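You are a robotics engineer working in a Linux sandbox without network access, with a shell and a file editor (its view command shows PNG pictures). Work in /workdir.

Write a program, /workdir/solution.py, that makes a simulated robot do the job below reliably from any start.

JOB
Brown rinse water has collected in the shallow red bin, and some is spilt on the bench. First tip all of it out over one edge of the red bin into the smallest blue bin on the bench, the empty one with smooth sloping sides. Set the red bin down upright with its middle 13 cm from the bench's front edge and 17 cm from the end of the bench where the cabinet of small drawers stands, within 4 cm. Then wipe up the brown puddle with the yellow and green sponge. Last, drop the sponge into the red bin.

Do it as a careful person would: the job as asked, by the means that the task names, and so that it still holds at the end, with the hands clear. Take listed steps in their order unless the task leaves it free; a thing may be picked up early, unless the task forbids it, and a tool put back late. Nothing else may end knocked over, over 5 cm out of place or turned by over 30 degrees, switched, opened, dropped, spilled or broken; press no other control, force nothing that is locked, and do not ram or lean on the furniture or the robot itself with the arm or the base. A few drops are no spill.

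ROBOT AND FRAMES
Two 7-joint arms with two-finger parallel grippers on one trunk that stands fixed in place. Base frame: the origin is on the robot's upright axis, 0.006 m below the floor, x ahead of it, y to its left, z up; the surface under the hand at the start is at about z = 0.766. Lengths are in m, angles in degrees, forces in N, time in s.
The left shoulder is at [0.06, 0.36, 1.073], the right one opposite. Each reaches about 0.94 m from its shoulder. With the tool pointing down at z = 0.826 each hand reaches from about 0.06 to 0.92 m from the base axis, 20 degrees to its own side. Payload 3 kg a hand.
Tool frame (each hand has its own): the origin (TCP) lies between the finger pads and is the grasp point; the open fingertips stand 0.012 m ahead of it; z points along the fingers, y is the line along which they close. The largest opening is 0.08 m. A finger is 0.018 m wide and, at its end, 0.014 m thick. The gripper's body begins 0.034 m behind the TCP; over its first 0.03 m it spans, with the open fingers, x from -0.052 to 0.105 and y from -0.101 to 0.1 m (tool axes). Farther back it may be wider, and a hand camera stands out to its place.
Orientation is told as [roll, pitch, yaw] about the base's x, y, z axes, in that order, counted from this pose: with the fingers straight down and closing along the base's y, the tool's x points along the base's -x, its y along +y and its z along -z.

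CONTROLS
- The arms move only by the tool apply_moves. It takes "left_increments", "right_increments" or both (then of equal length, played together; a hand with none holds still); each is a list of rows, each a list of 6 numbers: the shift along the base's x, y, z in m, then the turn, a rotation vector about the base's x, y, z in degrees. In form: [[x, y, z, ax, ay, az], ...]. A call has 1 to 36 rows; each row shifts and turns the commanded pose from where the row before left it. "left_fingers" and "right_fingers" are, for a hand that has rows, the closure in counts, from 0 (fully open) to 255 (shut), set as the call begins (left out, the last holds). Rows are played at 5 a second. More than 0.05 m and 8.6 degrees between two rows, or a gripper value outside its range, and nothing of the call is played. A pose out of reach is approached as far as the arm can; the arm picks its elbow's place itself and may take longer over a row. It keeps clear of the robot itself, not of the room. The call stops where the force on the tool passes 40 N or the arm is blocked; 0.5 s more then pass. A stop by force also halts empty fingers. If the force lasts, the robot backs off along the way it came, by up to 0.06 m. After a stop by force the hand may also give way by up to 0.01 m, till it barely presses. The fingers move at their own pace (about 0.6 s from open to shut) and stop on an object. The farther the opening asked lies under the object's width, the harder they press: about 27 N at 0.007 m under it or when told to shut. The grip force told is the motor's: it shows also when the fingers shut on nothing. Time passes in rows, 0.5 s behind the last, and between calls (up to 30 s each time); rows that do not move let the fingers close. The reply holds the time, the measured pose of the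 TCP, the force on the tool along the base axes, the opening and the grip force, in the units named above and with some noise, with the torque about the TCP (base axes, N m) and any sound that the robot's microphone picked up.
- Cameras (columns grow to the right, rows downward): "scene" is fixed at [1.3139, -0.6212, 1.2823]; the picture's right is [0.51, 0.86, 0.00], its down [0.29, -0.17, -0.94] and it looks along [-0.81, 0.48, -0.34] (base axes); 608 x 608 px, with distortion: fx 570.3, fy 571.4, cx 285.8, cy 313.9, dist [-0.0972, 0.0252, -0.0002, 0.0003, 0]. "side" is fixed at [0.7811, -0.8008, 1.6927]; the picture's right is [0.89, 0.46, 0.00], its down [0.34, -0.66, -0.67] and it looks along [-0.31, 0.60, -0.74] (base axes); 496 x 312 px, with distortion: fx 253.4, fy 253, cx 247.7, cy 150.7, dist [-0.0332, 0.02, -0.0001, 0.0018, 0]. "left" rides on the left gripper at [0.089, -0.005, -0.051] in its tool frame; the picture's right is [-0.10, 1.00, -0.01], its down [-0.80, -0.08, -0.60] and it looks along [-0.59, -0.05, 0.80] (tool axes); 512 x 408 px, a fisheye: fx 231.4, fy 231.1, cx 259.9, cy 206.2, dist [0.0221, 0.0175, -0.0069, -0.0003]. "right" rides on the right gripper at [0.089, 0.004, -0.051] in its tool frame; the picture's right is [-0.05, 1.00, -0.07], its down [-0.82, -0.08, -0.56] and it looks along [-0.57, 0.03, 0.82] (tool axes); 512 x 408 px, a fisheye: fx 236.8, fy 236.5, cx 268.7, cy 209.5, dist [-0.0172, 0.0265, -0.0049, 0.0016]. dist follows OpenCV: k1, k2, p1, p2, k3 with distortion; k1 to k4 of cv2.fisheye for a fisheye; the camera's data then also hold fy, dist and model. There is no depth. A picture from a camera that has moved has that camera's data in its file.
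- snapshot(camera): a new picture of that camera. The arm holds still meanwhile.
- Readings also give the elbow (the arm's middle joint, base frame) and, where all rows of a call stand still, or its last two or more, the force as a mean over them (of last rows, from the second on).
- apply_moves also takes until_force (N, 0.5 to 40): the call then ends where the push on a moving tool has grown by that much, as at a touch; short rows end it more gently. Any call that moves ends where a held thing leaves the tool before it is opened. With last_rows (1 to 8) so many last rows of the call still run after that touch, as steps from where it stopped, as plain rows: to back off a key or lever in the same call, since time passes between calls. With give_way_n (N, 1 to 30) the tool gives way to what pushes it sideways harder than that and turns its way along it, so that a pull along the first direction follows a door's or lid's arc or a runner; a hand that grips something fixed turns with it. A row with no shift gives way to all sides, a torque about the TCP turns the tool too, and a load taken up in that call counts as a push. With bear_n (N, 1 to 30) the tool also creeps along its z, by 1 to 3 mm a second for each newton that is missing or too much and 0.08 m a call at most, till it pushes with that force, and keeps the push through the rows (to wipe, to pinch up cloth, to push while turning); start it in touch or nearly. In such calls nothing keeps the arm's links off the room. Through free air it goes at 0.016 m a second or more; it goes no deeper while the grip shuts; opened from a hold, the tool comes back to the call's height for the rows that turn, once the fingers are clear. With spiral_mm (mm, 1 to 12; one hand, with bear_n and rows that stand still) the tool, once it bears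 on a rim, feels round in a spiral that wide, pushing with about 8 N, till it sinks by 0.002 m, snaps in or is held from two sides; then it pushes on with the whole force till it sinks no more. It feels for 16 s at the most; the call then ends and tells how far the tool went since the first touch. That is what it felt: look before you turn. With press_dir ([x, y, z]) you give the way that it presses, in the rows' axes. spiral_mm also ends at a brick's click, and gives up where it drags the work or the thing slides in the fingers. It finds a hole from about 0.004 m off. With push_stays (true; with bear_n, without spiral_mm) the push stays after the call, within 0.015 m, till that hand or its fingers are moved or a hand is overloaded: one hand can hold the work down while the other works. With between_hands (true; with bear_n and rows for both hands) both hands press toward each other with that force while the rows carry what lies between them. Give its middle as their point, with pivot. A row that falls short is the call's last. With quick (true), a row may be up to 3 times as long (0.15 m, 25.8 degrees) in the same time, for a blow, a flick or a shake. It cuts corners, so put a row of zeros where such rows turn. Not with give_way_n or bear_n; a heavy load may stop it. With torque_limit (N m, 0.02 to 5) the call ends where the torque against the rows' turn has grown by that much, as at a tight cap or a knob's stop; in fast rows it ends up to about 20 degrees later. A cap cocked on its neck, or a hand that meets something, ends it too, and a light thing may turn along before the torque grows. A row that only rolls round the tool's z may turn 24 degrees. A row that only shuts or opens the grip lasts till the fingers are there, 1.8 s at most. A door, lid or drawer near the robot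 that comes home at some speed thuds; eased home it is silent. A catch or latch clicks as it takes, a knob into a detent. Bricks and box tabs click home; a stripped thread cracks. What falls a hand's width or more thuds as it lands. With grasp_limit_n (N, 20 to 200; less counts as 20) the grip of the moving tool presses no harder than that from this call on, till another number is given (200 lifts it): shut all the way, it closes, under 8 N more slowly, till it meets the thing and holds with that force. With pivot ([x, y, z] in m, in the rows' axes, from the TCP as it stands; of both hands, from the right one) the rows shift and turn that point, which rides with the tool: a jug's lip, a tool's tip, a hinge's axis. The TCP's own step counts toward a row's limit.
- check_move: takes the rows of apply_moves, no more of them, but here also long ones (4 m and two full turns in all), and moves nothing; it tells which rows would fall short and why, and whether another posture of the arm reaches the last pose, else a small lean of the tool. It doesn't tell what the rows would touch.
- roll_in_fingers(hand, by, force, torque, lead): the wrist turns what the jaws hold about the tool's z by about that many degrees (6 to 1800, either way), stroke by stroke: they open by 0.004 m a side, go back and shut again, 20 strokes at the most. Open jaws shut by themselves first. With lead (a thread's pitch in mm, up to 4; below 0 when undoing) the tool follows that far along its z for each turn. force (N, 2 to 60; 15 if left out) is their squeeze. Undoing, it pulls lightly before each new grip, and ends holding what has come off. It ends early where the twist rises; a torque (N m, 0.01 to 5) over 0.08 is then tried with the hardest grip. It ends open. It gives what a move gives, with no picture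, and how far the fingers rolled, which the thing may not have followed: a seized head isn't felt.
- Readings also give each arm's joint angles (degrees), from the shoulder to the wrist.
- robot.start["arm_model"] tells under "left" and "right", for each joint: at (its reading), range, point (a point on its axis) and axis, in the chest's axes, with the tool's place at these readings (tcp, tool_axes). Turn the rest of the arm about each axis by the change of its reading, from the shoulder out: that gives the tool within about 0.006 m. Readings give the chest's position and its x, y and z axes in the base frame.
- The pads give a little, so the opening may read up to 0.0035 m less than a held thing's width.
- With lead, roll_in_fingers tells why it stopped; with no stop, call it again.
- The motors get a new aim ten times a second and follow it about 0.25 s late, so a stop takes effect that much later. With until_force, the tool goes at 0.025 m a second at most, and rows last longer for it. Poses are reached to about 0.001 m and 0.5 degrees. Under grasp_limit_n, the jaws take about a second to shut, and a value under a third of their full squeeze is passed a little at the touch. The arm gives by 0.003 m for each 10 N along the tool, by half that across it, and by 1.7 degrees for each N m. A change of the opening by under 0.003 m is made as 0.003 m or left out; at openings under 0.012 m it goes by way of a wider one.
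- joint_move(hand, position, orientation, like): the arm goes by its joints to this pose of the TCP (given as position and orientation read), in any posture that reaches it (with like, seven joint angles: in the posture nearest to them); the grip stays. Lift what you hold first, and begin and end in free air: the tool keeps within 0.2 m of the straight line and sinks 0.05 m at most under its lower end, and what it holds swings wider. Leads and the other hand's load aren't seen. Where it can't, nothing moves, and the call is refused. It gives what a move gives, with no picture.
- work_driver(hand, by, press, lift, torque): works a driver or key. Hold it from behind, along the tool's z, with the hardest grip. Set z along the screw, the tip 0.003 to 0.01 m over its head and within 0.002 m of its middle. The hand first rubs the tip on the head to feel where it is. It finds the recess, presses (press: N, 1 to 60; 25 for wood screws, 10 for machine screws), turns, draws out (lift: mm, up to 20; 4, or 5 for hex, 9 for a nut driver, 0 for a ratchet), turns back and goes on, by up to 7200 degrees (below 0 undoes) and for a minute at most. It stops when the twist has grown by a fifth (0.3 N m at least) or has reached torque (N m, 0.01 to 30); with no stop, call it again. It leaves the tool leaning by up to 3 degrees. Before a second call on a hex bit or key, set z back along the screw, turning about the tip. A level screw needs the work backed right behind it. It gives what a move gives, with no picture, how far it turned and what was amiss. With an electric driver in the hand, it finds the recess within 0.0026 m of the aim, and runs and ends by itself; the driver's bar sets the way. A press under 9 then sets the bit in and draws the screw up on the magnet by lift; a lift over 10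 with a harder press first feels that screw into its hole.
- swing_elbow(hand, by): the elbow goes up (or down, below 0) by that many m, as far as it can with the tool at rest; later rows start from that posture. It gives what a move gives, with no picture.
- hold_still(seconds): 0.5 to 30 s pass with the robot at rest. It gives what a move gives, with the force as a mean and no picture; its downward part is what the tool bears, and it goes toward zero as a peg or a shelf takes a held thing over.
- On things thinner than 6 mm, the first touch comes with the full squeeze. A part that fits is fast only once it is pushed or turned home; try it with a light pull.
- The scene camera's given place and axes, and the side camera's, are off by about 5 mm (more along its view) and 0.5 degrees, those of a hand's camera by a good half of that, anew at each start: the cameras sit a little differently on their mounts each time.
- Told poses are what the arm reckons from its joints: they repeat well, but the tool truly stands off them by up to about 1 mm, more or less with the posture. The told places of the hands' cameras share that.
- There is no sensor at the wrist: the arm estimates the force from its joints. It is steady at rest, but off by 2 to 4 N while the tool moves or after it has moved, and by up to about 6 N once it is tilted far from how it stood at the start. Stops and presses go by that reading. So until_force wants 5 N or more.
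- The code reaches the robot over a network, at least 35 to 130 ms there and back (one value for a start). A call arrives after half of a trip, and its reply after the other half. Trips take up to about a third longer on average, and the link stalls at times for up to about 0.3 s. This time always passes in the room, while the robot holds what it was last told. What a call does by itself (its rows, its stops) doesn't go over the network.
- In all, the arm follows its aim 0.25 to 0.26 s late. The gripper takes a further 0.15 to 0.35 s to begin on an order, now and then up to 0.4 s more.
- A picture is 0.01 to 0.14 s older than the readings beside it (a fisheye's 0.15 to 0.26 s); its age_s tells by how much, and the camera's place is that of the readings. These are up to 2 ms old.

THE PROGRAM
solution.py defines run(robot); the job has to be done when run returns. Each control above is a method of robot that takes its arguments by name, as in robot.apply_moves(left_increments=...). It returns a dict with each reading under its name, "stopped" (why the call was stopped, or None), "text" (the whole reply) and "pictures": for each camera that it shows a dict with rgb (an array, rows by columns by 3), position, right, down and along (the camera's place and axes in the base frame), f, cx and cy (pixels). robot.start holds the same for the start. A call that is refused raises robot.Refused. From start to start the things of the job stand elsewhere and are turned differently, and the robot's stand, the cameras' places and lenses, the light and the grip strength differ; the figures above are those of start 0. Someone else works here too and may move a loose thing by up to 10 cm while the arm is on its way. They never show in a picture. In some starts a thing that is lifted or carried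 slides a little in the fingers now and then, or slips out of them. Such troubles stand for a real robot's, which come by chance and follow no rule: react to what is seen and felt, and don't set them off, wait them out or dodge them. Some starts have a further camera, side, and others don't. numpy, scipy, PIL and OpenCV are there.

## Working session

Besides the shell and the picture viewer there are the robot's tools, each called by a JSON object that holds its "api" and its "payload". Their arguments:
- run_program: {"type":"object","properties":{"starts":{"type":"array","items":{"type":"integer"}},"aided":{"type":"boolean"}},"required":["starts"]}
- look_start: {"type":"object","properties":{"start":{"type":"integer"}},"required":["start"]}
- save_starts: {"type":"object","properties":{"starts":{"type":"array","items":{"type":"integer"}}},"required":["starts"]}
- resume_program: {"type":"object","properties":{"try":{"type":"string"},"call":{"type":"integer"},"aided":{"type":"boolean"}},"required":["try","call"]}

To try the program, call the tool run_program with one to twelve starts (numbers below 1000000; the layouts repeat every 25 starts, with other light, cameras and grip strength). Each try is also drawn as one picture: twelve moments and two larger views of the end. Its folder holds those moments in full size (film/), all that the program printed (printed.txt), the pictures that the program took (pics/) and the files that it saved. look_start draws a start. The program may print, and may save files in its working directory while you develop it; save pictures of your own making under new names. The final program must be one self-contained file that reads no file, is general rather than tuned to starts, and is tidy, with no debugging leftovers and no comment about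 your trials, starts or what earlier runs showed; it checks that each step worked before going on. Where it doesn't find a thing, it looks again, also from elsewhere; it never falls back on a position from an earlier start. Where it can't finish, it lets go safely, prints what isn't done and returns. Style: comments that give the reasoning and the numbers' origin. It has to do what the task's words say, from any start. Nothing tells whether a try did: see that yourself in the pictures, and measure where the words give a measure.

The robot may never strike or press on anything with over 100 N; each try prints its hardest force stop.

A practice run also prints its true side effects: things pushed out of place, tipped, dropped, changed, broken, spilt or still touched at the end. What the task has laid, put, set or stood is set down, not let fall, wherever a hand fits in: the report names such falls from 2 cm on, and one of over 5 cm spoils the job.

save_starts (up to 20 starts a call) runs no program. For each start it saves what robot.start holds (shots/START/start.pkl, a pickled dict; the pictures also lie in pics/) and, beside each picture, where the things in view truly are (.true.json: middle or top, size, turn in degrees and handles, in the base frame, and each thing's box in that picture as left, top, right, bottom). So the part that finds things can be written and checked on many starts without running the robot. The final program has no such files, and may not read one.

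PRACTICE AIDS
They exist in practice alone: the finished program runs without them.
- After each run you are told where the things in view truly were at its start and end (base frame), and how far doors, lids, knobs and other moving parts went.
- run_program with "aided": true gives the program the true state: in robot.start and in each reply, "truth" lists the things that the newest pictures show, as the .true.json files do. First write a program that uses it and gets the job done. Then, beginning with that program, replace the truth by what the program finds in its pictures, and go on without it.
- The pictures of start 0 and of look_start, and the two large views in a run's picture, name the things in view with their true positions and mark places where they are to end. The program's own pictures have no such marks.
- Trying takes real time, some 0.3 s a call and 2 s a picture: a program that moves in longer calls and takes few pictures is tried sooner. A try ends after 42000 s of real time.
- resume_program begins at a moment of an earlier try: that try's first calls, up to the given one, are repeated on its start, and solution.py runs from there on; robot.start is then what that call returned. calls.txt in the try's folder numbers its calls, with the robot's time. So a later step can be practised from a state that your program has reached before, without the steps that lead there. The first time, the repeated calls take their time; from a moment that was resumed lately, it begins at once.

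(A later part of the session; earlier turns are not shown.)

```bash
cd /workdir && sed -n 1,420p dev/p1.py
```

```text
"""Tip the red bin's water into the small blue bin, set the red bin down, wipe up, bin the sponge.

The left hand works with the red bin and the right one with the sponge. Everything is found
with the two hand cameras: they are the best calibrated ones and can be taken close.
Lengths are in m, angles in degrees and forces in N, in the base frame unless said otherwise.
"""
import re
from dataclasses import dataclass

import cv2
import numpy as np
from scipy import ndimage
from scipy.optimize import least_squares
from scipy.spatial.transform import Rotation

X, Y, Z = np.eye(3)
FINGERS_DOWN = np.diag([-1.0, 1.0, -1.0])  # the tool's axes at orientation [0, 0, 0]

# The red bin's place, from the job's words.
FROM_FRONT, FROM_END, PLACE_TOLERANCE = 0.13, 0.17, 0.04

# The things' outer shapes as stacks of rounded rectangles, measured on the things themselves.
# A row is (height, half width along the thing's x, half length along its y, corner radius).
RED_BIN = np.array([[0.003, 0.0614, 0.1416, 0.008],
                    [0.069, 0.0686, 0.1478, 0.016],
                    [0.075, 0.0686, 0.1478, 0.016]])
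BLUE_BIN = np.array([[0.003, 0.076, 0.130, 0.012],
                     [0.060, 0.090, 0.145, 0.012],
                     [0.115, 0.117, 0.169, 0.028],
                     [0.130, 0.117, 0.169, 0.028]])
SPONGE = np.array([[0.001, 0.032, 0.047, 0.008],
                   [0.031, 0.032, 0.047, 0.008]])
# Its upper layer: the green scourer, 0.007 thick, or the yellow foam if it lies on its back.
SPONGE_TOPS = {"green": SPONGE + [[0.023, 0, 0, 0], [0, 0, 0, 0]],
               "yellow": SPONGE + [[0.007, 0, 0, 0], [0, 0, 0, 0]]}
RED_HEIGHT, BLUE_HEIGHT, SPONGE_HEIGHT = RED_BIN[-1, 0], BLUE_BIN[-1, 0], SPONGE[-1, 0]
CRATE_HEIGHT = 0.17  # the two big crates, with the liner in one of them
CRATE_BULGE = 0.022  # by which that liner stands out over the crate's foot

# The robot, from its data sheet.
SHOULDERS = {"left": np.array([0.06, 0.36, 1.073]), "right": np.array([0.06, -0.36, 1.073])}
FOLDED_REACH = 0.29  # the elbow's range lets a hand at bench level no nearer to its shoulder's axis
FULL_OPENING = 0.08
FINGERTIP = 0.012  # ahead of the TCP
PALM = 0.034  # behind the TCP
OPEN_FINGERTIPS = np.array([[x, y, FINGERTIP] for x in (-0.01, 0.01) for y in (-0.055, 0.055)])
# Round the underside of the palm, with the camera's stalk on one side and a block on the other.
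HAND_OUTLINE = np.array([[x, side * y, -PALM] for side in (1, -1) for x, y in (
    (0.105, 0.02), (0.075, 0.02), (0.045, 0.025), (0.032, 0.05), (0.032, 0.075), (0.03, 0.102), (0, 0.102),
    (-0.03, 0.102), (-0.032, 0.075), (-0.032, 0.05), (-0.052, 0.025), (-0.052, 0))])


class Setback(Exception):
    """A step did not work out; the text says what was seen or felt."""


# ------------------------------------------------------------------------------------ geometry

def turn(axis, degrees):
    axis = np.asarray(axis, float)
    return Rotation.from_rotvec(axis / np.linalg.norm(axis) * degrees, degrees=True).as_matrix()


def box_distance(points, half, radius=0.0):
    """Signed distance of 2-d points from a rounded rectangle about the origin."""
    over = np.abs(points) - half + np.expand_dims(radius, -1)
    return np.linalg.norm(np.maximum(over, 0), axis=-1) + np.minimum(over.max(-1), 0) - radius


def grid(xs, ys, z=0.0):
    x, y = np.meshgrid(xs, ys, indexing="ij")
    return np.stack([x, y, np.full(x.shape, z)], -1)


@dataclass
class Pose:
    """A frame. A thing's origin is the middle of its foot; the bench's is its front corner at the
    cabinet's end, with x toward the back and y off that end."""
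    at: np.ndarray
    axes: np.ndarray

    def to_base(self, points):
        return self.at + np.asarray(points) @ self.axes.T

    def to_local(self, points):
        return (np.asarray(points) - self.at) @ self.axes

    def __matmul__(self, other):
        return Pose(self.to_base(other.at), self.axes @ other.axes)

    def inverse(self):
        return Pose(-self.at @ self.axes, self.axes.T)

    def shifted(self, by):
        return Pose(self.at + by, self.axes)

    def at_height(self, z):
        return self.shifted(Z * (z - self.at[2]))

    def step_to(self, other):
        """Shift and rotation vector that lead to the other pose, as one row of apply_moves."""
        spin = Rotation.from_matrix(other.axes @ self.axes.T).as_rotvec(degrees=True)
        return np.r_[other.at - self.at, spin]

    @property
    def yaw(self):
        return np.degrees(np.arctan2(-self.axes[0, 1], self.axes[1, 1]))

    @property
    def tilt(self):
        return np.degrees(np.arccos(np.clip(self.axes[2, 2], -1, 1)))


def upright(at, yaw=0.0):
    return Pose(np.array(at, float), turn(Z, yaw))


def hand_down(at, yaw=0.0, pitch=0.0):
    """The tool pointing down; a positive pitch brings its camera's view nearer to the vertical."""
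    return Pose(np.array(at, float), turn(Z, yaw) @ turn(Y, pitch) @ FINGERS_DOWN)


def apart(a, b):
    return np.linalg.norm(a.at[:2] - b.at[:2])


# -------------------------------------------------------------------------------------- seeing

BENCH_TINT = (-0.25, -0.1)  # its redness and blueness in white light


def sample(image, pixels):
    if image.dtype == bool:
        return sample(image.astype(np.float32), pixels) > 0.5
    return cv2.remap(image, pixels.astype(np.float32), None, cv2.INTER_LINEAR)


def blobs(mask, least):
    """The mask's connected parts of at least so many cells, holes filled, the largest first."""
    labels, _ = ndimage.label(ndimage.binary_opening(mask))
    sizes = np.bincount(labels.ravel())[1:]
    return [ndimage.binary_fill_holes(labels == i + 1)
            for i in np.argsort(-sizes)[:5] if sizes[i] >= least]


class View:
    """A picture of a hand's fisheye camera, with its geometry and colour measures. Unless the camera's
    colour cast is given, it is measured in this picture, which then has to show much of the bench."""

    def __init__(self, picture, tool, opening, cast=None):
        self.tool = tool
        axes = np.column_stack([picture["right"], picture["down"], picture["along"]])
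        self.camera = Pose(np.array(picture["position"], float), axes)
        self.focal = np.array([picture["f"], picture["fy"]])
        self.centre = np.array([picture["cx"], picture["cy"]])
        self.lens = np.r_[np.asarray(picture["dist"])[::-1], 1.0]
        self.rgb = cv2.GaussianBlur(np.asarray(picture["rgb"], np.float32), (0, 0), 0.8)
        self.clear = self._clear_of_hand(opening)
        # Logs of colour ratios hardly change with light and shade; the 8 calms dark grain.
        logs = np.log(self.rgb + 8)
        tints = logs[..., [0, 2]] - logs[..., [1]]
        self.cast = self._colour_cast(tints) if cast is None else cast
        self.redness, self.blueness = cv2.split(tints - self.cast)
        # As (redness, blueness) the floor is about (0, -0.1), red plastic (1, -0.1) and blue plastic
        # (-0.45, 0.5). Sheen makes the plastic paler, while what lies in its shade takes on up to half
        # its colour. So the limit falls with the brightness.
        limit = 0.7 - 0.35 * self.rgb.max(-1) / 255
        self.red = self.redness > limit
        self.blue = self.blueness - self.redness > limit

    def _colour_cast(self, tints):
        """By how much the greenest sixth of the well exposed pixels, the bench, is off its usual tint."""
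        green = self.rgb[..., 1]
        tints = tints[self.clear & (tints[..., 1] < 0.15) & (green > 60) & (green < 250)]
        greenest = tints[np.argsort(tints.sum(1))[:len(tints) // 6]]
        return np.float32(np.median(greenest, axis=0) - BENCH_TINT)

    def _bend(self, angle):
        return np.polyval(self.lens, np.minimum(angle, 1.3) ** 2)  # holds only inside the picture

    def pixels(self, points):
        local = self.camera.to_local(points)
        off_axis = np.linalg.norm(local[..., :2], axis=-1, keepdims=True) + 1e-12
        angle = np.arctan2(off_axis, local[..., 2:])
        return self.centre + self.focal * local[..., :2] / off_axis * angle * self._bend(angle)

    def rays(self, pixels):
        flat = (pixels - self.centre) / self.focal
        angle = bent = np.linalg.norm(flat, axis=-1, keepdims=True) + 1e-12
        for _ in range(8):
            angle = bent / self._bend(angle)
        return np.concatenate([flat / bent * np.sin(angle), np.cos(angle)], -1) @ self.camera.axes.T

    def on_plane(self, rays, z):
        reach = (z - self.camera.at[2]) / np.minimum(rays[..., 2:], -0.05)
        return self.camera.at + reach * rays

    def _clear_of_hand(self, opening):
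        """The pixels inside the lens's circle (1.13 rad) that neither palm nor fingers cover."""
        rows, columns, _ = self.rgb.shape
        rays = self.rays(np.stack(np.meshgrid(np.arange(1.5, columns, 4), np.arange(1.5, rows, 4)), -1))
        clear = rays @ self.camera.axes[:, 2] > np.cos(1.07)
        rays, eye = rays @ self.tool.axes, self.tool.to_local(self.camera.at)
        clear &= rays[..., 2] > np.tan(np.radians(20)) * np.abs(rays[..., 0])  # the palm's edge
        for z in np.linspace(-0.03, FINGERTIP + 0.004, 16):  # slices of the fingers, 5 mm to spare
            hit = eye + rays * (z - eye[2]) / np.maximum(rays[..., 2:], 1e-3)
            behind_pad = np.abs(hit[..., 1]) - opening / 2
            clear &= (np.abs(hit[..., 0]) > 0.015) | (behind_pad < -0.004) | (behind_pad > 0.025 - 0.3 * z)
        clear[[0, -1]] = clear[:, [0, -1]] = False
        return cv2.resize(clear.astype(np.uint8), (columns, rows), interpolation=cv2.INTER_NEAREST) > 0

    def outline(self, blob, convex=True):
        """Rays that graze a blob's edge, placed where the colour has changed by half, so that
        neither blur nor the blob's own threshold makes the thing look larger or smaller."""
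        found, _ = cv2.findContours(blob.astype(np.uint8), cv2.RETR_EXTERNAL, cv2.CHAIN_APPROX_NONE)
        line = ndimage.gaussian_filter1d(max(found, key=len)[:, 0].astype(float), 2, axis=0, mode="wrap")
        along = np.roll(line, -2, 0) - np.roll(line, 2, 0)
        across = along[:, ::-1] * [1, -1] / (np.linalg.norm(along, axis=1, keepdims=True) + 1e-9)
        line, across = line[::3], across[::3]
        steps = np.arange(-3.5, 3.6, 0.5)
        probes = line[:, None] + steps[:, None] * across[:, None]
        colours = sample(self.rgb, probes)
        colours = colours - colours[:, -1:]
        share = (colours * colours[:, :1]).sum(-1) / ((colours[:, :1] ** 2).sum(-1) + 1e-9)
        shift = steps[0] + 0.5 * (np.clip(share, 0, 1).sum(1) - 0.5)
        rays = self.rays(line + shift[:, None] * across)
        keep = sample(self.clear, probes).all(1)
        if convex:  # then a bay in the outline is a label or a glint
            local = rays @ self.camera.axes
            flat = np.float32(local[:, :2] / local[:, 2:] * self.focal)
            hull = cv2.convexHull(flat)
            depth = np.array([cv2.pointPolygonTest(hull, point.tolist(), True) for point in flat])
            keep &= depth * local[:, 2] ** 2 < 6
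        return rays[keep]

    def against_bench(self, bench):
        """Redness and blueness less those of the bench close by, for faint contrasts."""
        near = bench.to_local(self.camera.at)[1] + np.arange(-0.3, 0.3, 0.01)
        pixels = self.pixels(bench.to_base(grid(np.arange(0.01, 0.26, 0.01), np.minimum(near, -0.01))))
        bare = sample(self.clear & ~self.blue & (self.redness < -0.05), pixels)
        if not bare.any():
            raise Setback("the bench is out of the camera's sight")
        return [ndimage.gaussian_filter(measure, 1) - np.median(sample(measure, pixels)[bare])
                for measure in (self.redness, self.blueness)]


@dataclass
class Sighting:
    view: View
    rays: np.ndarray  # along a thing's outline

    def seen_from(self, pose, mount):
        """The camera's place and the rays in that frame. mount is the camera's error on its bracket:
        a shift and a small turn (rad) in tool axes."""
        tool = self.view.tool.axes
        return (pose.to_local(self.view.camera.at + tool @ mount[:3]),
                (self.rays + np.cross(tool @ mount[3:], self.rays)) @ pose.axes)


def passes(shape, pose, sighting, mount):
    """How far outside each level of the shape each ray passes, and how many pixels a metre is there."""
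    eye, rays = sighting.seen_from(pose, mount)
    steep = np.maximum(-rays[:, 2:], 0.05)
    reach = np.maximum(eye[2] - shape[:, 0], 0.005) / steep
    beside = box_distance(eye[:2] + reach[..., None] * rays[:, None, :2], shape[:, 1:3], shape[:, 3])
    return beside, sighting.view.focal[0] * np.sqrt(steep) / reach


def misses(shape, pose, sighting, mount):
    """By how many pixels each ray passes outside the shape (below 0: cuts into it)."""
    beside, scale = passes(shape, pose, sighting, mount)
    return (beside * scale).min(1)


MOUNT_ERROR = np.array([0.003] * 3 + [0.005] * 3)  # what the hand cameras' data may be off by


@dataclass
class Fit:
    pose: Pose
    mount: np.ndarray
    share: float  # of the outline that lies within 2.5 pixels of the shape, in the worst picture

    def agrees(self, shape, sighting):
        """Whether a look from just above shows the thing's edges within 8 mm of where they should be."""
        if sighting is None:
            return False
        beside, _ = passes(shape, self.pose, sighting, self.mount)
        return np.mean(np.abs(beside.min(1)) < 0.008) > 0.85


def fit_shape(shape, sightings, guess):
    """Fit an upright shape to its outlines in pictures of one camera. The camera's mounting error
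    is fitted too: it turns with the hand and the thing doesn't, so turned views tell them apart."""
    scale = np.r_[0.1, 0.1, 0.001, 30.0, MOUNT_ERROR]  # what x, y, z, yaw and the mount may be off by

    def unpack(values):
        values = values * scale
        return upright(guess.at + values[:3], guess.yaw + values[3]), values[4:]

    def residuals(values, slack):
        pose, mount = unpack(values)
        off = np.concatenate([misses(shape, pose, each, mount) for each in sightings])
        # Cauchy loss: parts of an outline belong to labels, glints or neighbours. Neighbouring
        # edge points share their errors, so each counts as if it were good to 2 pixels only.
        return np.r_[np.sign(off) * slack * np.sqrt(np.log1p((off / slack) ** 2)) / 2, values]

    values = np.zeros(len(scale))
    for slack in (6.0, 1.5):
        values = least_squares(residuals, values, args=(slack,), max_nfev=20, ftol=1e-4).x
    pose, mount = unpack(values)
    share = min(np.mean(np.abs(misses(shape, pose, each, mount)) < 2.5) for each in sightings)
    return Fit(upright(pose.at, (pose.yaw + 90) % 180 - 90), mount, share)


def sight(view, mask, shape, bench_z):
    """The blob of the mask that has the given shape, as (Sighting, Fit), or None."""
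    height, half = shape[-1, 0], shape[-1, 1:3]
    for blob in blobs(mask, 150):
        rays = view.outline(blob)
        if len(rays) < 15:
            continue
        points = view.on_plane(rays, bench_z + height)[:, :2]
        middle, sides, angle = cv2.minAreaRect(points.astype(np.float32))
        size = np.sort(sides) / (2 * half)
        if size.min() < 0.55 or size.max() > 2.2:  # part may be hidden, or side faces add to it
            continue
        sighting = Sighting(view, rays)
        guess = upright([*middle, bench_z], angle + 90 * (sides[0] > sides[1]))
        fit = fit_shape(shape, [sighting], guess)
        if fit.share > 0.65 and abs(fit.pose.at[2] - bench_z) < 0.01:
            return sighting, fit
    return None


def red_outline(view):
    """The red bin from so close that it overfills the picture."""
    found = blobs(view.red, 10000)
    rays = view.outline(found[0]) if found else []
    return Sighting(view, rays) if len(rays) > 30 else None


def covers(view, shape, pose, points):
    """By how many pixels the points appear outside the shape's outline (below 0: within it)."""
    rays = points.reshape(-1, 3) - view.camera.at
    rays /= np.linalg.norm(rays, axis=1, keepdims=True)
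    return misses(shape, pose, Sighting(view, rays), np.zeros(6)).reshape(points.shape[:-1])


def shows_red_bin_at(view, pose):
    """Whether the red bin, which a hand may partly hide, shows within its expected outline and not
    beside it. A shift of about 0.02 is noticed."""
    points = pose.to_base(grid(np.arange(-0.2, 0.2, 0.005), np.arange(-0.28, 0.28, 0.005), RED_HEIGHT))
    red = ndimage.binary_opening(sample(view.red, view.pixels(points)))
    found, beside = blobs(red, 400), covers(view, RED_BIN, pose, points)
    return bool(found) and np.mean(beside[found[0]] > 6) < 0.02


def shows_same_red(before, after):
    """Whether the red bin has kept its place in the picture of the hand that holds it. Sliding down, it
    looks smaller: by 1.5 % after 0.005, by over 10 % when it hangs at the fingertips."""
    was, now = blobs(before.red, 10000), ndimage.binary_fill_holes(after.red)  # not its glow on the scale
    return bool(was) and ndimage.binary_opening(was[0] & ~now, iterations=2).sum() < 0.05 * was[0].sum()


def sponge_mask(view, bench, top):
    """Against the bench the scourer is (-0.2, -0.23) and the foam (0.45, -0.7). They are kept apart,
    since a narrow strip of foam beside the scourer looks like the puddle."""
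    redder, bluer = view.against_bench(bench)
    if top == "yellow":
        return (redder > 0.2) & (bluer < -0.4) & ~view.red
    return (redder < -0.04) & (bluer < -0.06) & (redder + bluer < -0.19)


def sight_sponge(view, bench, top):
    return sight(view, sponge_mask(view, bench, top), SPONGE_TOPS[top], bench.at[2])


def sponge_outline(view, bench, top):
    """The sponge from just above it: only the half nearer the camera, as the other one turns grey."""
    found = blobs(sponge_mask(view, bench, top), 2000)
    rays = view.outline(found[0]) if found else np.empty((0, 3))
    rays = rays[view.tool.to_local(view.on_plane(rays, bench.at[2] + SPONGE_HEIGHT))[:, 0] > 0.018]
    return Sighting(view, rays) if len(rays) > 30 else None


def find_blue_bin(view, bench):
    """The blue bin of the small size, or None. In a picture it runs into the crate behind it, so only
    its front and ends are asked to border on other colours. It has to show whole, lest half a crate be
    taken for it."""
    blue = ndimage.binary_fill_holes(view.blue)
    cell = 0.005
    cells = bench.to_base(grid(np.arange(-0.2, 0.5, cell), np.arange(-1.3, 0.05, cell), BLUE_HEIGHT))
    pixels = view.pixels(cells)
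    plan = np.float32(sample(view.clear & ~view.red, pixels) * np.where(sample(blue, pixels), 1, -1))
    span = np.arange(-60, 61) * cell
    near = upright(view.camera.at, bench.yaw).at_height(bench.at[2])  # for the perspective
    patch = near.to_base(grid(span, span, BLUE_HEIGHT))
    best = (0.0, None)
    for yaw in range(-40, 41, 4):
        pose = near @ upright([0, 0, 0], yaw)
        beside = covers(view, BLUE_BIN, pose, patch)
        inside = beside < 0
        edge = inside & (beside > -10)
        around = ~inside & (beside < 10) & (pose.to_local(patch)[..., 0] < 0.05)
        pattern = np.float32(inside / inside.sum() + edge / edge.sum() - 2 * around / around.sum()) / 4
        scores = cv2.filter2D(plan, -1, pattern, borderType=cv2.BORDER_CONSTANT)
        peak = np.unravel_index(scores.argmax(), scores.shape)
        if scores[peak] > best[0]:
            best = (scores[peak], upright(cells[peak] - Z * BLUE_HEIGHT, pose.yaw))
    score, guess = best
    if score < 0.76:  # 1 is a perfect match; a corner of a bigger crate gives up to 0.7
        return None
    rays = np.concatenate([view.outline(blob, convex=False) for blob in blobs(blue, 1000)])
    rays = rays[np.abs(covers(view, BLUE_BIN, guess, view.camera.at + rays)) < 10]
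    if len(rays) < 30:
        return None
    fit = fit_shape(BLUE_BIN, [Sighting(view, rays)], guess)
    return fit.pose if fit.share > 0.65 else None
```

```bash
cd /workdir && sed -n 420,547p dev/p1.py
```

```text
def shows_blue_corner(view, pose):
    """Whether the blue bin's front right corner, which the red bin above it leaves in sight, is where
    the pose has it. A shift of about 0.03 is noticed."""
    cell = 0.005
    points = pose.to_base(grid(np.arange(-0.22, -0.04, cell), np.arange(-0.32, -0.05, cell), BLUE_HEIGHT))
    beside, pixels = covers(view, BLUE_BIN, pose, points), view.pixels(points)
    # Light that the bins throw tints the bench blue and the blue bin red, but hardly alters blueness.
    sure = view.clear & ~view.red & (view.blue == (view.blueness > 0.3))
    telling = sample(sure, pixels) & (np.abs(beside) > 6)
    wrong = ndimage.binary_opening(telling & (sample(view.blue, pixels) != (beside < 0)))
    return wrong.sum() * cell ** 2 < 3e-4 and (telling & (beside < 0)).sum() * cell ** 2 > 20e-4


def shows_water_in(view, blue_bin):
    """Whether brown water lies in the blue bin: so shallow, it hides the floor's blue in patches."""
    floor = grid(np.arange(-0.06, 0.061, 0.004), np.arange(-0.11, 0.111, 0.004), 0.005)
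    return np.mean(~sample(view.blue, view.pixels(blue_bin.to_base(floor)))) > 0.03


def find_bench(views, bench_z):
    """The bench's frame, from the lines where its green meets the grey floor, or None.
    The cabinet of drawers stands at the end on the robot's left."""
    cell = 0.004
    cells = grid(np.arange(0.14, 1.15, cell), np.arange(-0.9, 0.95, cell), bench_z)
    fronts, ends = [], []
    for view in views:
        pixels = view.pixels(cells)
        plain = view.clear & (view.redness < 0.2) & (np.abs(view.blueness - view.redness - 0.05) < 0.35)
        near = np.linalg.norm((cells - view.camera.at)[..., :2], axis=-1) < 0.55
        plain = ndimage.binary_erosion(sample(plain, pixels) & near, iterations=4)
        redness = ndimage.gaussian_filter(sample(view.redness, pixels), 1)
        for found, axis, inward in ((fronts, 0, 2), (ends, 1, -2)):
            inner, outer = np.roll(redness, -inward, axis), np.roll(redness, inward, axis)
            step = outer - inner  # about 0.2 at the edge, 0.1 where the bench glares
            crest = step == ndimage.maximum_filter1d(step, 5, axis)
            found.append(cells[plain & crest & (step > 0.07) & (inner < -0.05)])
    fronts, ends = np.concatenate(fronts), np.concatenate(ends)

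    def lengths_in_line(offsets):
        """For each offset, the length of edge that was seen within 6 mm of it."""
        ordered = np.sort(offsets)
        return cell * (np.searchsorted(ordered, offsets + 0.006) - np.searchsorted(ordered, offsets - 0.006))

    if min(len(fronts), len(ends)) < 25:
        return None
    offsets = max((fronts @ turn(Z, yaw)[:, 0] for yaw in np.arange(-20, 20.1, 0.5)),
                  key=lambda each: lengths_in_line(each).max())
    edge = fronts[np.abs(offsets - offsets[lengths_in_line(offsets).argmax()]) < 0.01]
    if np.ptp(edge[:, 1]) < 0.5:
        return None
    slope, x_at_axis = np.polyfit(edge[:, 1], edge[:, 0], 1)
    front = upright([x_at_axis, 0, bench_z], -np.degrees(np.arctan(slope)))
    back, along, _ = front.to_local(ends).T
    along = along[(back > 0) & (back < 0.6)]
    lengths = lengths_in_line(along)
    # The grey scale's side makes such a line as well, but the front edge runs on past that one.
    lines = along[lengths > max(0.12, 0.4 * lengths.max(initial=0))]
    if not len(lines) or cell * np.sum(front.to_local(edge)[:, 1] > lines.max() + 0.02) > 0.1:
        return None
    return front @ upright([0, np.median(lines[lines > lines.max() - 0.015]), 0])


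def find_bare_spot(view, bench):
    """A point of the bench's front strip near the camera where the hand can go down: nothing within 0.05
    of the fingers and no bin within 0.14, which is more than the palm and the camera stand out. Or None."""
    cell = 0.005
    cells = grid(np.arange(0.015, 0.35, cell), np.arange(-1.6, -0.02, cell))
    points = bench.to_base(cells)
    pixels = view.pixels(points)
    redder, bluer = view.against_bench(bench)
    bare = view.clear & (np.abs(redder) < 0.13) & (np.abs(bluer) < 0.1)
    free = ((ndimage.distance_transform_edt(sample(bare, pixels)) * cell > 0.05)
            & (ndimage.distance_transform_edt(~sample(view.blue | view.red, pixels)) * cell > 0.14)
            & (np.abs(cells[..., 0] - 0.1) < 0.05) & (cells[..., 1] < -0.1))
    if not free.any():
        return None
    return min(points[free], key=lambda point: np.linalg.norm(point - view.camera.at))


def find_brown(view, bench, sponge, faintest):
    """Patches of brown water, the largest first, each as points in the bench's frame. Against the
    bench a puddle is (0.11, -0.2); faintest is the share of that contrast which still counts."""
    cell = 0.002
    under = bench.to_local(view.camera.at)[1]
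    cells = grid(np.arange(0.012, 0.3, cell), np.arange(under - 0.3, under + 0.3, cell))
    points = bench.to_base(cells)
    redder, bluer = view.against_bench(bench)
    brown = (redder - bluer > 0.31 * faintest) & (bluer < -0.12 * faintest) & (redder > 0) & ~view.red
    plan = sample(brown & view.clear & (view.rgb[..., 2] < 240), view.pixels(points))  # a glint has no hue
    if sponge is not None:
        plan &= covers(view, SPONGE + [0, 0.012, 0.012, 0], sponge, points) > 2  # squeezed, it bulges
    plan = ndimage.binary_closing(ndimage.binary_opening(plan), iterations=4)  # bridges glints
    return [cells[blob] for blob in blobs(plan, 0.5e-4 / cell ** 2)]


class Clutter:
    """What stands on the bench around a place, from a picture taken above it. Seen from there, each
    thing covers its own foot and the bench behind it, so bench that shows is free all the way up."""
    CELL = 0.004

    def __init__(self, view, bench, blue_bin):
        self.blue_bin = blue_bin
        self.corner = Pose(bench.to_base([-0.2, bench.to_local(view.camera.at)[1] - 0.45, 0]), bench.axes)
        points = self.corner.to_base(grid(np.arange(0, 0.75, self.CELL), np.arange(0, 0.9, self.CELL)))
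        pixels = view.pixels(points)
        known = sample(view.clear, pixels) & (bench.to_local(points)[..., 0] > 0.02)
        known &= covers(view, BLUE_BIN, blue_bin, points) > 5
        # The opening takes out ring gauges (0.03 wide) that mirror a crate's blue.
        crates = ndimage.binary_opening(known & sample(view.blue, pixels), iterations=5)
        redder, bluer = view.against_bench(bench)
        metal = ndimage.binary_opening(known & sample((bluer > 0.03) & (redder + bluer > 0.17), pixels))
        self.crates = ndimage.distance_transform_edt(~crates) * self.CELL
        self.low_things = ndimage.distance_transform_edt(~metal) * self.CELL

    def _least(self, distances, points):
        index = np.round(self.corner.to_local(points).reshape(-1, 3)[:, :2] / self.CELL).astype(int)
        return distances[tuple(np.clip(index, 0, np.array(distances.shape) - 1).T)].min()

    def room_for_hand(self, tool):
        """The gap between a hand that works at bench level and the bins, which are taller."""
        points = tool.to_base(HAND_OUTLINE)
        to_rim = box_distance(self.blue_bin.to_local(points)[:, :2], BLUE_BIN[-1, 1:3], BLUE_BIN[-1, 3])
        return min(to_rim.min(), self._least(self.crates, points) - CRATE_BULGE)

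    def room_on_bench(self, points):
        return self._least(self.low_things, points)
```

```bash
cd /workdir && sed -n 1,330p dev/p2.py
```

```text
# -------------------------------------------------------------------------------------- moving

ROW_TIME, ROWS_PER_CALL = 0.2, 36
ROW_SHIFT, ROW_TURN = 0.048, 8.4  # just under the most that a row may ask
TOUCH = 7.0  # the force reading is off by up to 4 N in motion


class Arm:
    def __init__(self, robot, side):
        self.robot, self.side, self.colour_cast = robot, side, None
        self._read(robot.start)

    def _read(self, reply):
        spin = Rotation.from_euler("xyz", reply[f"{self.side}_orientation"], degrees=True).as_matrix()
        self.pose = Pose(np.array(reply[f"{self.side}_position"], float), spin @ FINGERS_DOWN)
        self.opening = reply[f"{self.side}_width"]
        self.squeeze = reply[f"{self.side}_finger_force"]
        return reply

    @property
    def holds(self):
        """Empty fingers either shut fully, or stop at the opening asked and press on nothing."""
        return self.opening > 0.0015 and self.squeeze > 2

    def look(self):
        picture = self.robot.snapshot(camera=self.side)["pictures"][self.side]
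        view = View(picture, self.pose, self.opening, self.colour_cast)
        self.colour_cast = view.cast
        return view

    def wait(self, seconds):
        self._read(self.robot.hold_still(seconds=seconds))

    def _play(self, rows, **options):
        """Play the rows; return why they were stopped, or None, and how many were played before that."""
        played = 0
        for part in np.array_split(np.array(rows), -(-len(rows) // ROWS_PER_CALL)):
            reply = self._read(self.robot.apply_moves(**{f"{self.side}_increments": part.tolist()}, **options))
            if reply["stopped"]:
                row = re.search(r"row (\d+)", reply["stopped"])
                return reply["stopped"], played + (int(row[1]) - 1 if row else 0)
            if "out of reach" in reply["text"]:
                break  # the remaining rows would start from the wrong place
            played += len(part)
        return None, played

    def _legs(self, poses, speed, spin, eased):
        """For each pose, the rows that lead to it from the one before."""
        shift, swing = min(speed * ROW_TIME, ROW_SHIFT), min(spin * ROW_TIME, ROW_TURN)
        legs = []
        for last, pose in zip([self.pose, *poses], poses):
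            step = last.step_to(pose)
            count = max(np.linalg.norm(step[:3]) / shift, np.linalg.norm(step[3:]) / swing, 1e-6)
            if eased:  # half a cosine, whose middle is pi / 2 times as fast as its mean
                count = min(int(np.ceil(count * np.pi / 2)), ROWS_PER_CALL)  # a second call would jerk
                done = (1 - np.cos(np.linspace(0, np.pi, count + 1))) / 2
            else:
                done = np.linspace(0, 1, int(np.ceil(count)) + 1)
            legs.append(np.diff(done)[:, None] * step)
        return legs

    def move(self, *poses, speed=0.22, spin=40.0, eased=False, exact=True, **options):
        """Go through the poses on straight lines, at no more than speed m/s and spin degrees/s. The robot
        also stops for a held thing that has only stirred; while the fingers still feel it, go on."""
        for _ in range(len(poses) + 5):
            legs = self._legs(poses, speed, spin, eased)
            stopped, played = self._play(np.concatenate(legs), **options)
            if not (stopped and "left the tool" in stopped and self.holds):
                break
            passed = np.searchsorted(np.cumsum([len(leg) for leg in legs[:-1]]), played, side="right")
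            poses = poses[passed:]
        if stopped:
            raise Setback(f"the {self.side} hand {stopped}")
        if exact:
            self._confirm(poses[-1])

    def _confirm(self, pose):
        short = self.pose.step_to(pose)
        if np.linalg.norm(short[:3]) > 0.015 or np.linalg.norm(short[3:]) > 5:
            raise Setback(f"the {self.side} hand did not get to {pose.at.round(3)}")

    def feel(self, pose, speed=0.025):
        """Go toward the pose, but only until something is touched; return whether that happened."""
        stopped, _ = self._play(self._legs([pose], speed, 10.0, False)[0], until_force=TOUCH)
        if not stopped:
            self._confirm(pose)
        return bool(stopped)

    def grip(self, opening, settle=0.0, **options):
        counts = int(round(255 * (1 - opening / FULL_OPENING)))
        rows = np.zeros((1 + round(settle / ROW_TIME), 6))
        self._play(rows, **{f"{self.side}_fingers": counts}, **options)

    def outward(self, point):
        """The level line from the shoulder's upright axis to the point."""
        return (point - SHOULDERS[self.side]) * [1, 1, 0]

    def cramped(self, pose, spare=0.0):
        return np.linalg.norm(self.outward(pose.at)) < FOLDED_REACH + spare

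    def reaches(self, *poses):
        rows = [a.step_to(b).tolist() for a, b in zip((self.pose,) + poses, poses)]
        return "fall short" not in self.robot.check_move(**{f"{self.side}_increments": rows})["text"]

    def travel(self, pose, over, **options):
        """Go to the pose without coming below the height over on the way across. A wide turn is split,
        so that it goes by way of yaw 0: the wrist cannot go round the other way."""
        way = [self.pose.at_height(max(over, self.pose.at[2])), pose.at_height(max(over, pose.at[2])), pose]
        if abs(self.pose.yaw - pose.yaw) > 150:
            way.insert(1, hand_down((way[0].at + way[1].at) / 2, (self.pose.yaw + pose.yaw) / 2))
        self.move(*way, **options)


# ------------------------------------------------------------------------------------- the job

TRIES = 4
# The bench's height is told as about 0.766 and varies by 0.01; it is felt for over three times that.
ROUGH_BENCH_Z, BENCH_Z_RANGE = 0.766, 0.03
LEFT_ASIDE = (-0.1, 0.3, 0.42)  # from the red bin: it shows from there, and the right hand has room

# The red bin is pinched in the middle of a long wall, where the load's lever is only half its width.
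# The wall is 3 mm thick and its middle 0.0635 from the bin's. 0.025 under the rim the pads clear the
# lip and the palm keeps 9 mm off it.
RED_WALL = 0.003
NEAR_WALL_GRIP, FAR_WALL_GRIP = (hand_down([x, 0, RED_HEIGHT - 0.025], yaw=-90) for x in (-0.0635, 0.0635))
RED_SPOUT = np.array([0, 0.145, RED_HEIGHT])  # the middle of the short edge that the water leaves by
RED_CARRY = BLUE_HEIGHT + 0.045  # its foot above the bench
SCALE_MARGIN = 0.012  # of the 0.04 allowed, toward the front: the scale stands right behind the place

# Tipping over the short edge keeps the stream (0.12 wide) well within the blue bin's mouth (0.2).
# Rows: tilt, the spout's place along the blue bin, its height above the bench. The spout sinks to
# the rim's level as soon as the tilt allows, for a short fall. Upright walls drain past 90 degrees.
TIPPING = np.array([[0, 0.03, RED_CARRY + RED_HEIGHT],
                    [45, -0.03, BLUE_HEIGHT + 0.03],
                    [65, -0.03, BLUE_HEIGHT + 0.005],
                    [106, -0.03, BLUE_HEIGHT + 0.005]])

# The sponge is pinched across its width, with the fingertips above the ring gauges' 0.014 and so
# well clear of the bench in wiping. Squashed to this opening it pushes back with about 6 N.
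SPONGE_GRIP_HEIGHT, SPONGE_OPENING = FINGERTIP + 0.016, 0.036
WIPE_PRESS = 0.005  # the foam gives about 1 mm for each newton
HAND_ROOM = 0.008  # the least gap between the hand and a bin


class Job:
    def __init__(self, robot):
        self.troubles = (Setback, robot.Refused)
        self.left, self.right = Arm(robot, "left"), Arm(robot, "right")
        self.bench = self.red_bin = self.blue_bin = self.sponge = None  # where they were last seen
        self.red_grip, self.sponge_top = NEAR_WALL_GRIP, "green"
        self.as_gripped = self.sponge_in_hand = self.puddle = None

    @property
    def bench_z(self):
        return ROUGH_BENCH_Z if self.bench is None else self.bench.at[2]

    @property
    def above_all(self):
        """A height of the TCP at which the fingers, even with the sponge, pass over the crates."""
        return self.bench_z + CRATE_HEIGHT + 0.05

    def look_from(self, arm, pose):
        arm.travel(pose, self.above_all, exact=False)
        return arm.look()

    # ---- finding things

    def survey(self):
        """Find the bench's edges by sight and its height by touch: a camera that sits a few millimetres
        off along the tool would misjudge the height by as much, and with it every grip."""
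        views = []
        for arm, x, y in ((self.left, 0.6, 0.55), (self.right, 0.6, -0.42),
                          (self.left, 0.5, 0.62), (self.right, 0.5, -0.55),
                          (self.left, 0.56, 0.35), (self.right, 0.6, -0.15)):
            views.append(self.look_from(arm, hand_down([x, y, self.bench_z + 0.35], pitch=25)))
            rough = find_bench(views, self.bench_z) if arm is self.right else None
            spot = rough and find_bare_spot(views[-1], rough)
            if spot is not None:
                break
        else:
            raise Setback("the bench's edges, or a bare spot on it, are not to be seen")
        probe = hand_down(spot + Z * FINGERTIP)
        self.right.grip(0.02)
        self.right.travel(probe.shifted(Z * 2 * BENCH_Z_RANGE), self.above_all)
        touched = self.right.feel(probe.shifted(Z * -BENCH_Z_RANGE), speed=0.01)
        height = self.right.pose.at[2] - FINGERTIP
        self.right.move(self.right.pose.at_height(self.above_all), right_fingers=0)
        if not touched or height > ROUGH_BENCH_Z + BENCH_Z_RANGE / 2:
            raise Setback("the fingers did not come down on the bench")
        self.bench = find_bench(views, height) or rough.at_height(height)
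        sponge = sight_sponge(views[-1], self.bench, "green")
        if sponge:  # else its foam might be taken for the puddle
            self.note_puddle(find_brown(views[-1], self.bench, sponge[1].pose, faintest=0.4))

    def note_puddle(self, patches):
        """The largest brown patch is the puddle, unless it is a mere drop."""
        if patches and np.ptp(patches[0], axis=0).max() > 0.025:
            self.puddle = patches[0]

    def find_red_bin(self):
        """Look for the red bin from above; return its sighting."""
        places = [self.bench.to_base([x, y, 0]) for x, y in ((0.1, -0.2), (0.1, -0.4), (0.2, -0.1), (0, -0.2))]
        if self.red_bin is not None:
            places.insert(0, self.red_bin.at)
        for place in places:
            view = self.look_from(self.left, hand_down(place + Z * 0.3, pitch=28))
            found = sight(view, view.red, RED_BIN, self.bench_z)
            if found:
                self.red_bin = found[1].pose
                return found[0]
        raise Setback("the red bin is not to be seen standing upright on the bench")

    def find_blue_bin(self):
        """Look for the small blue bin from above the bench's front strip; return the view of it."""
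        places = [self.bench.to_base([x, y, 0]) for x, y in ((0.13, -0.66), (0.13, -0.82), (0.2, -0.56), (0.1, -1))]
        if self.blue_bin is not None:
            places.insert(0, self.blue_bin.at - Y * 0.05)
        for place in places:
            view = self.look_from(self.right, hand_down(place + Z * 0.42, pitch=20))
            found = find_blue_bin(view, self.bench)
            if found:
                self.blue_bin = found
                return view
        raise Setback("the small blue bin is not to be seen")

    def find_sponge(self):
        """Look for the sponge from above the bench's front strip; return its sighting."""
        beside = self.bench.to_local(self.blue_bin.at)[1]
        places = [self.bench.to_base([0.2, beside - gap, 0]) for gap in (0.42, 0.3, 0.6, 0.75)]
        if self.sponge is not None:
            places.insert(0, self.sponge.at + X * 0.02)
        for place in places:
            view = self.look_from(self.right, hand_down(place + Z * 0.26, pitch=20))
            for top in SPONGE_TOPS:
                found = sight_sponge(view, self.bench, top)
                if found:
                    self.sponge, self.sponge_top = found[1].pose, top
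                    return found[0]
        raise Setback("the sponge is not to be seen lying on the bench")

    # ---- the red bin

    def holds_red_bin(self):
        return self.left.holds and self.left.opening < 3 * RED_WALL

    def choose_wall(self):
        """The near wall, as nothing stands on that side; the far one where the arm could not fold enough."""
        places = (self.red_bin, self.red_place)
        cramped = any(self.left.cramped(place @ NEAR_WALL_GRIP, spare=0.04) for place in places)
        self.red_grip = FAR_WALL_GRIP if cramped else NEAR_WALL_GRIP

    def aim_at_red_bin(self):
        """Bring the open fingers over the red bin's wall, by three views from ever nearer. If they
        disagree, the bin has been moved meanwhile."""
        for _ in range(TRIES):
            sightings = [self.find_red_bin()]
            view = self.look_from(self.left, self.red_bin @ hand_down([0, 0.05, RED_HEIGHT + 0.18], -90))
            found = sight(view, view.red, RED_BIN, self.bench_z)
            if not found or apart(found[1].pose, self.red_bin) > 0.02:
                continue
            sightings.append(found[0])
            fit = fit_shape(RED_BIN, sightings, found[1].pose)
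            self.choose_wall()
            self.left.grip(0.03)
            self.left.move((fit.pose @ self.red_grip).at_height(self.bench_z + RED_HEIGHT + FINGERTIP + 0.015))
            close = red_outline(self.left.look())
            if close:
                fit = fit_shape(RED_BIN, sightings + [close], fit.pose.at_height(self.bench_z))
                if fit.share > 0.7:
                    return fit
        raise Setback("the views of the red bin do not agree")

    def centre_wall(self):
        """Fingers that shut on a wall 2 mm off their middle jerk the bin, and drops fly. So one finger first
        creeps up to the wall and draws it along a little. The wall's place is then known exactly."""
        self.left.grip(0.011)
        outward, gap = self.red_bin.axes[:, 0] * np.sign(self.red_grip.at[0]), (self.left.opening - RED_WALL) / 2
        self.left.move(self.left.pose.shifted(outward * (gap + 0.004)), speed=0.008, eased=True)
        middle = self.left.pose.shifted(-outward * gap)
        for _ in range(2):  # on turning back, the arm stays a millimetre short
            self.left.move(middle, speed=0.008)

    def take_red_bin(self):
        fit = self.aim_at_red_bin()
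        self.red_bin = fit.pose.at_height(self.bench_z)
        if self.left.feel(self.red_bin @ self.red_grip):
            raise Setback("the fingers met something on the way to the red bin's wall")
        if not fit.agrees(RED_BIN, red_outline(self.left.look())):
            raise Setback("the red bin's wall is not between the fingers")
        self.centre_wall()
        self.left.grip(0.0, grasp_limit_n=60)  # above their full squeeze; a limit makes them shut slowly
        if not self.holds_red_bin():
            raise Setback("the fingers did not get the red bin's wall")
        self.as_gripped = self.left.look()
        self.carry(self.red_bin.shifted(Z * RED_CARRY), speed=0.08)
        self.check_seat()

    def check_seat(self, side_view=None):
        """A red bin that has slid or turned in the fingers is put back, to be gripped anew."""
        if not (shows_same_red(self.as_gripped, self.left.look())
                and (side_view is None or shows_red_bin_at(side_view, self.held_red_bin))):
            self.set_down(self.red_bin)
            raise Setback("the red bin has slid in the fingers")

    def carry(self, *poses, speed=0.12, spin=15.0, eased=True):
        """Move the held red bin through these poses of its own."""
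        self.left.move(*(pose @ self.red_grip for pose in poses), speed=speed, spin=spin, eased=eased)
        if not self.holds_red_bin():
            raise Setback("the red bin has left the fingers")

    def tipped(self, tilt):
        """The red bin's pose over the blue bin at this tilt."""
        along, height = (np.interp(tilt, TIPPING[:, 0], TIPPING[:, column]) for column in (1, 2))
        axes = self.blue_bin.axes @ turn(X, -tilt)
        spout = self.blue_bin.at_height(self.bench_z).to_base([0, along, height])
        return Pose(spout - axes @ RED_SPOUT, axes)

    @property
    def held_red_bin(self):
        return self.left.pose @ self.red_grip.inverse()

    def tip(self, to, rate):
        now = self.held_red_bin.tilt
        tilts = np.linspace(now, to, int(abs(to - now) / (rate * ROW_TIME)) + 2)[1:]
        self.carry(*map(self.tipped, tilts), speed=0.2, spin=40.0, eased=False)

    def empty_red_bin(self):
        self.find_blue_bin()
```

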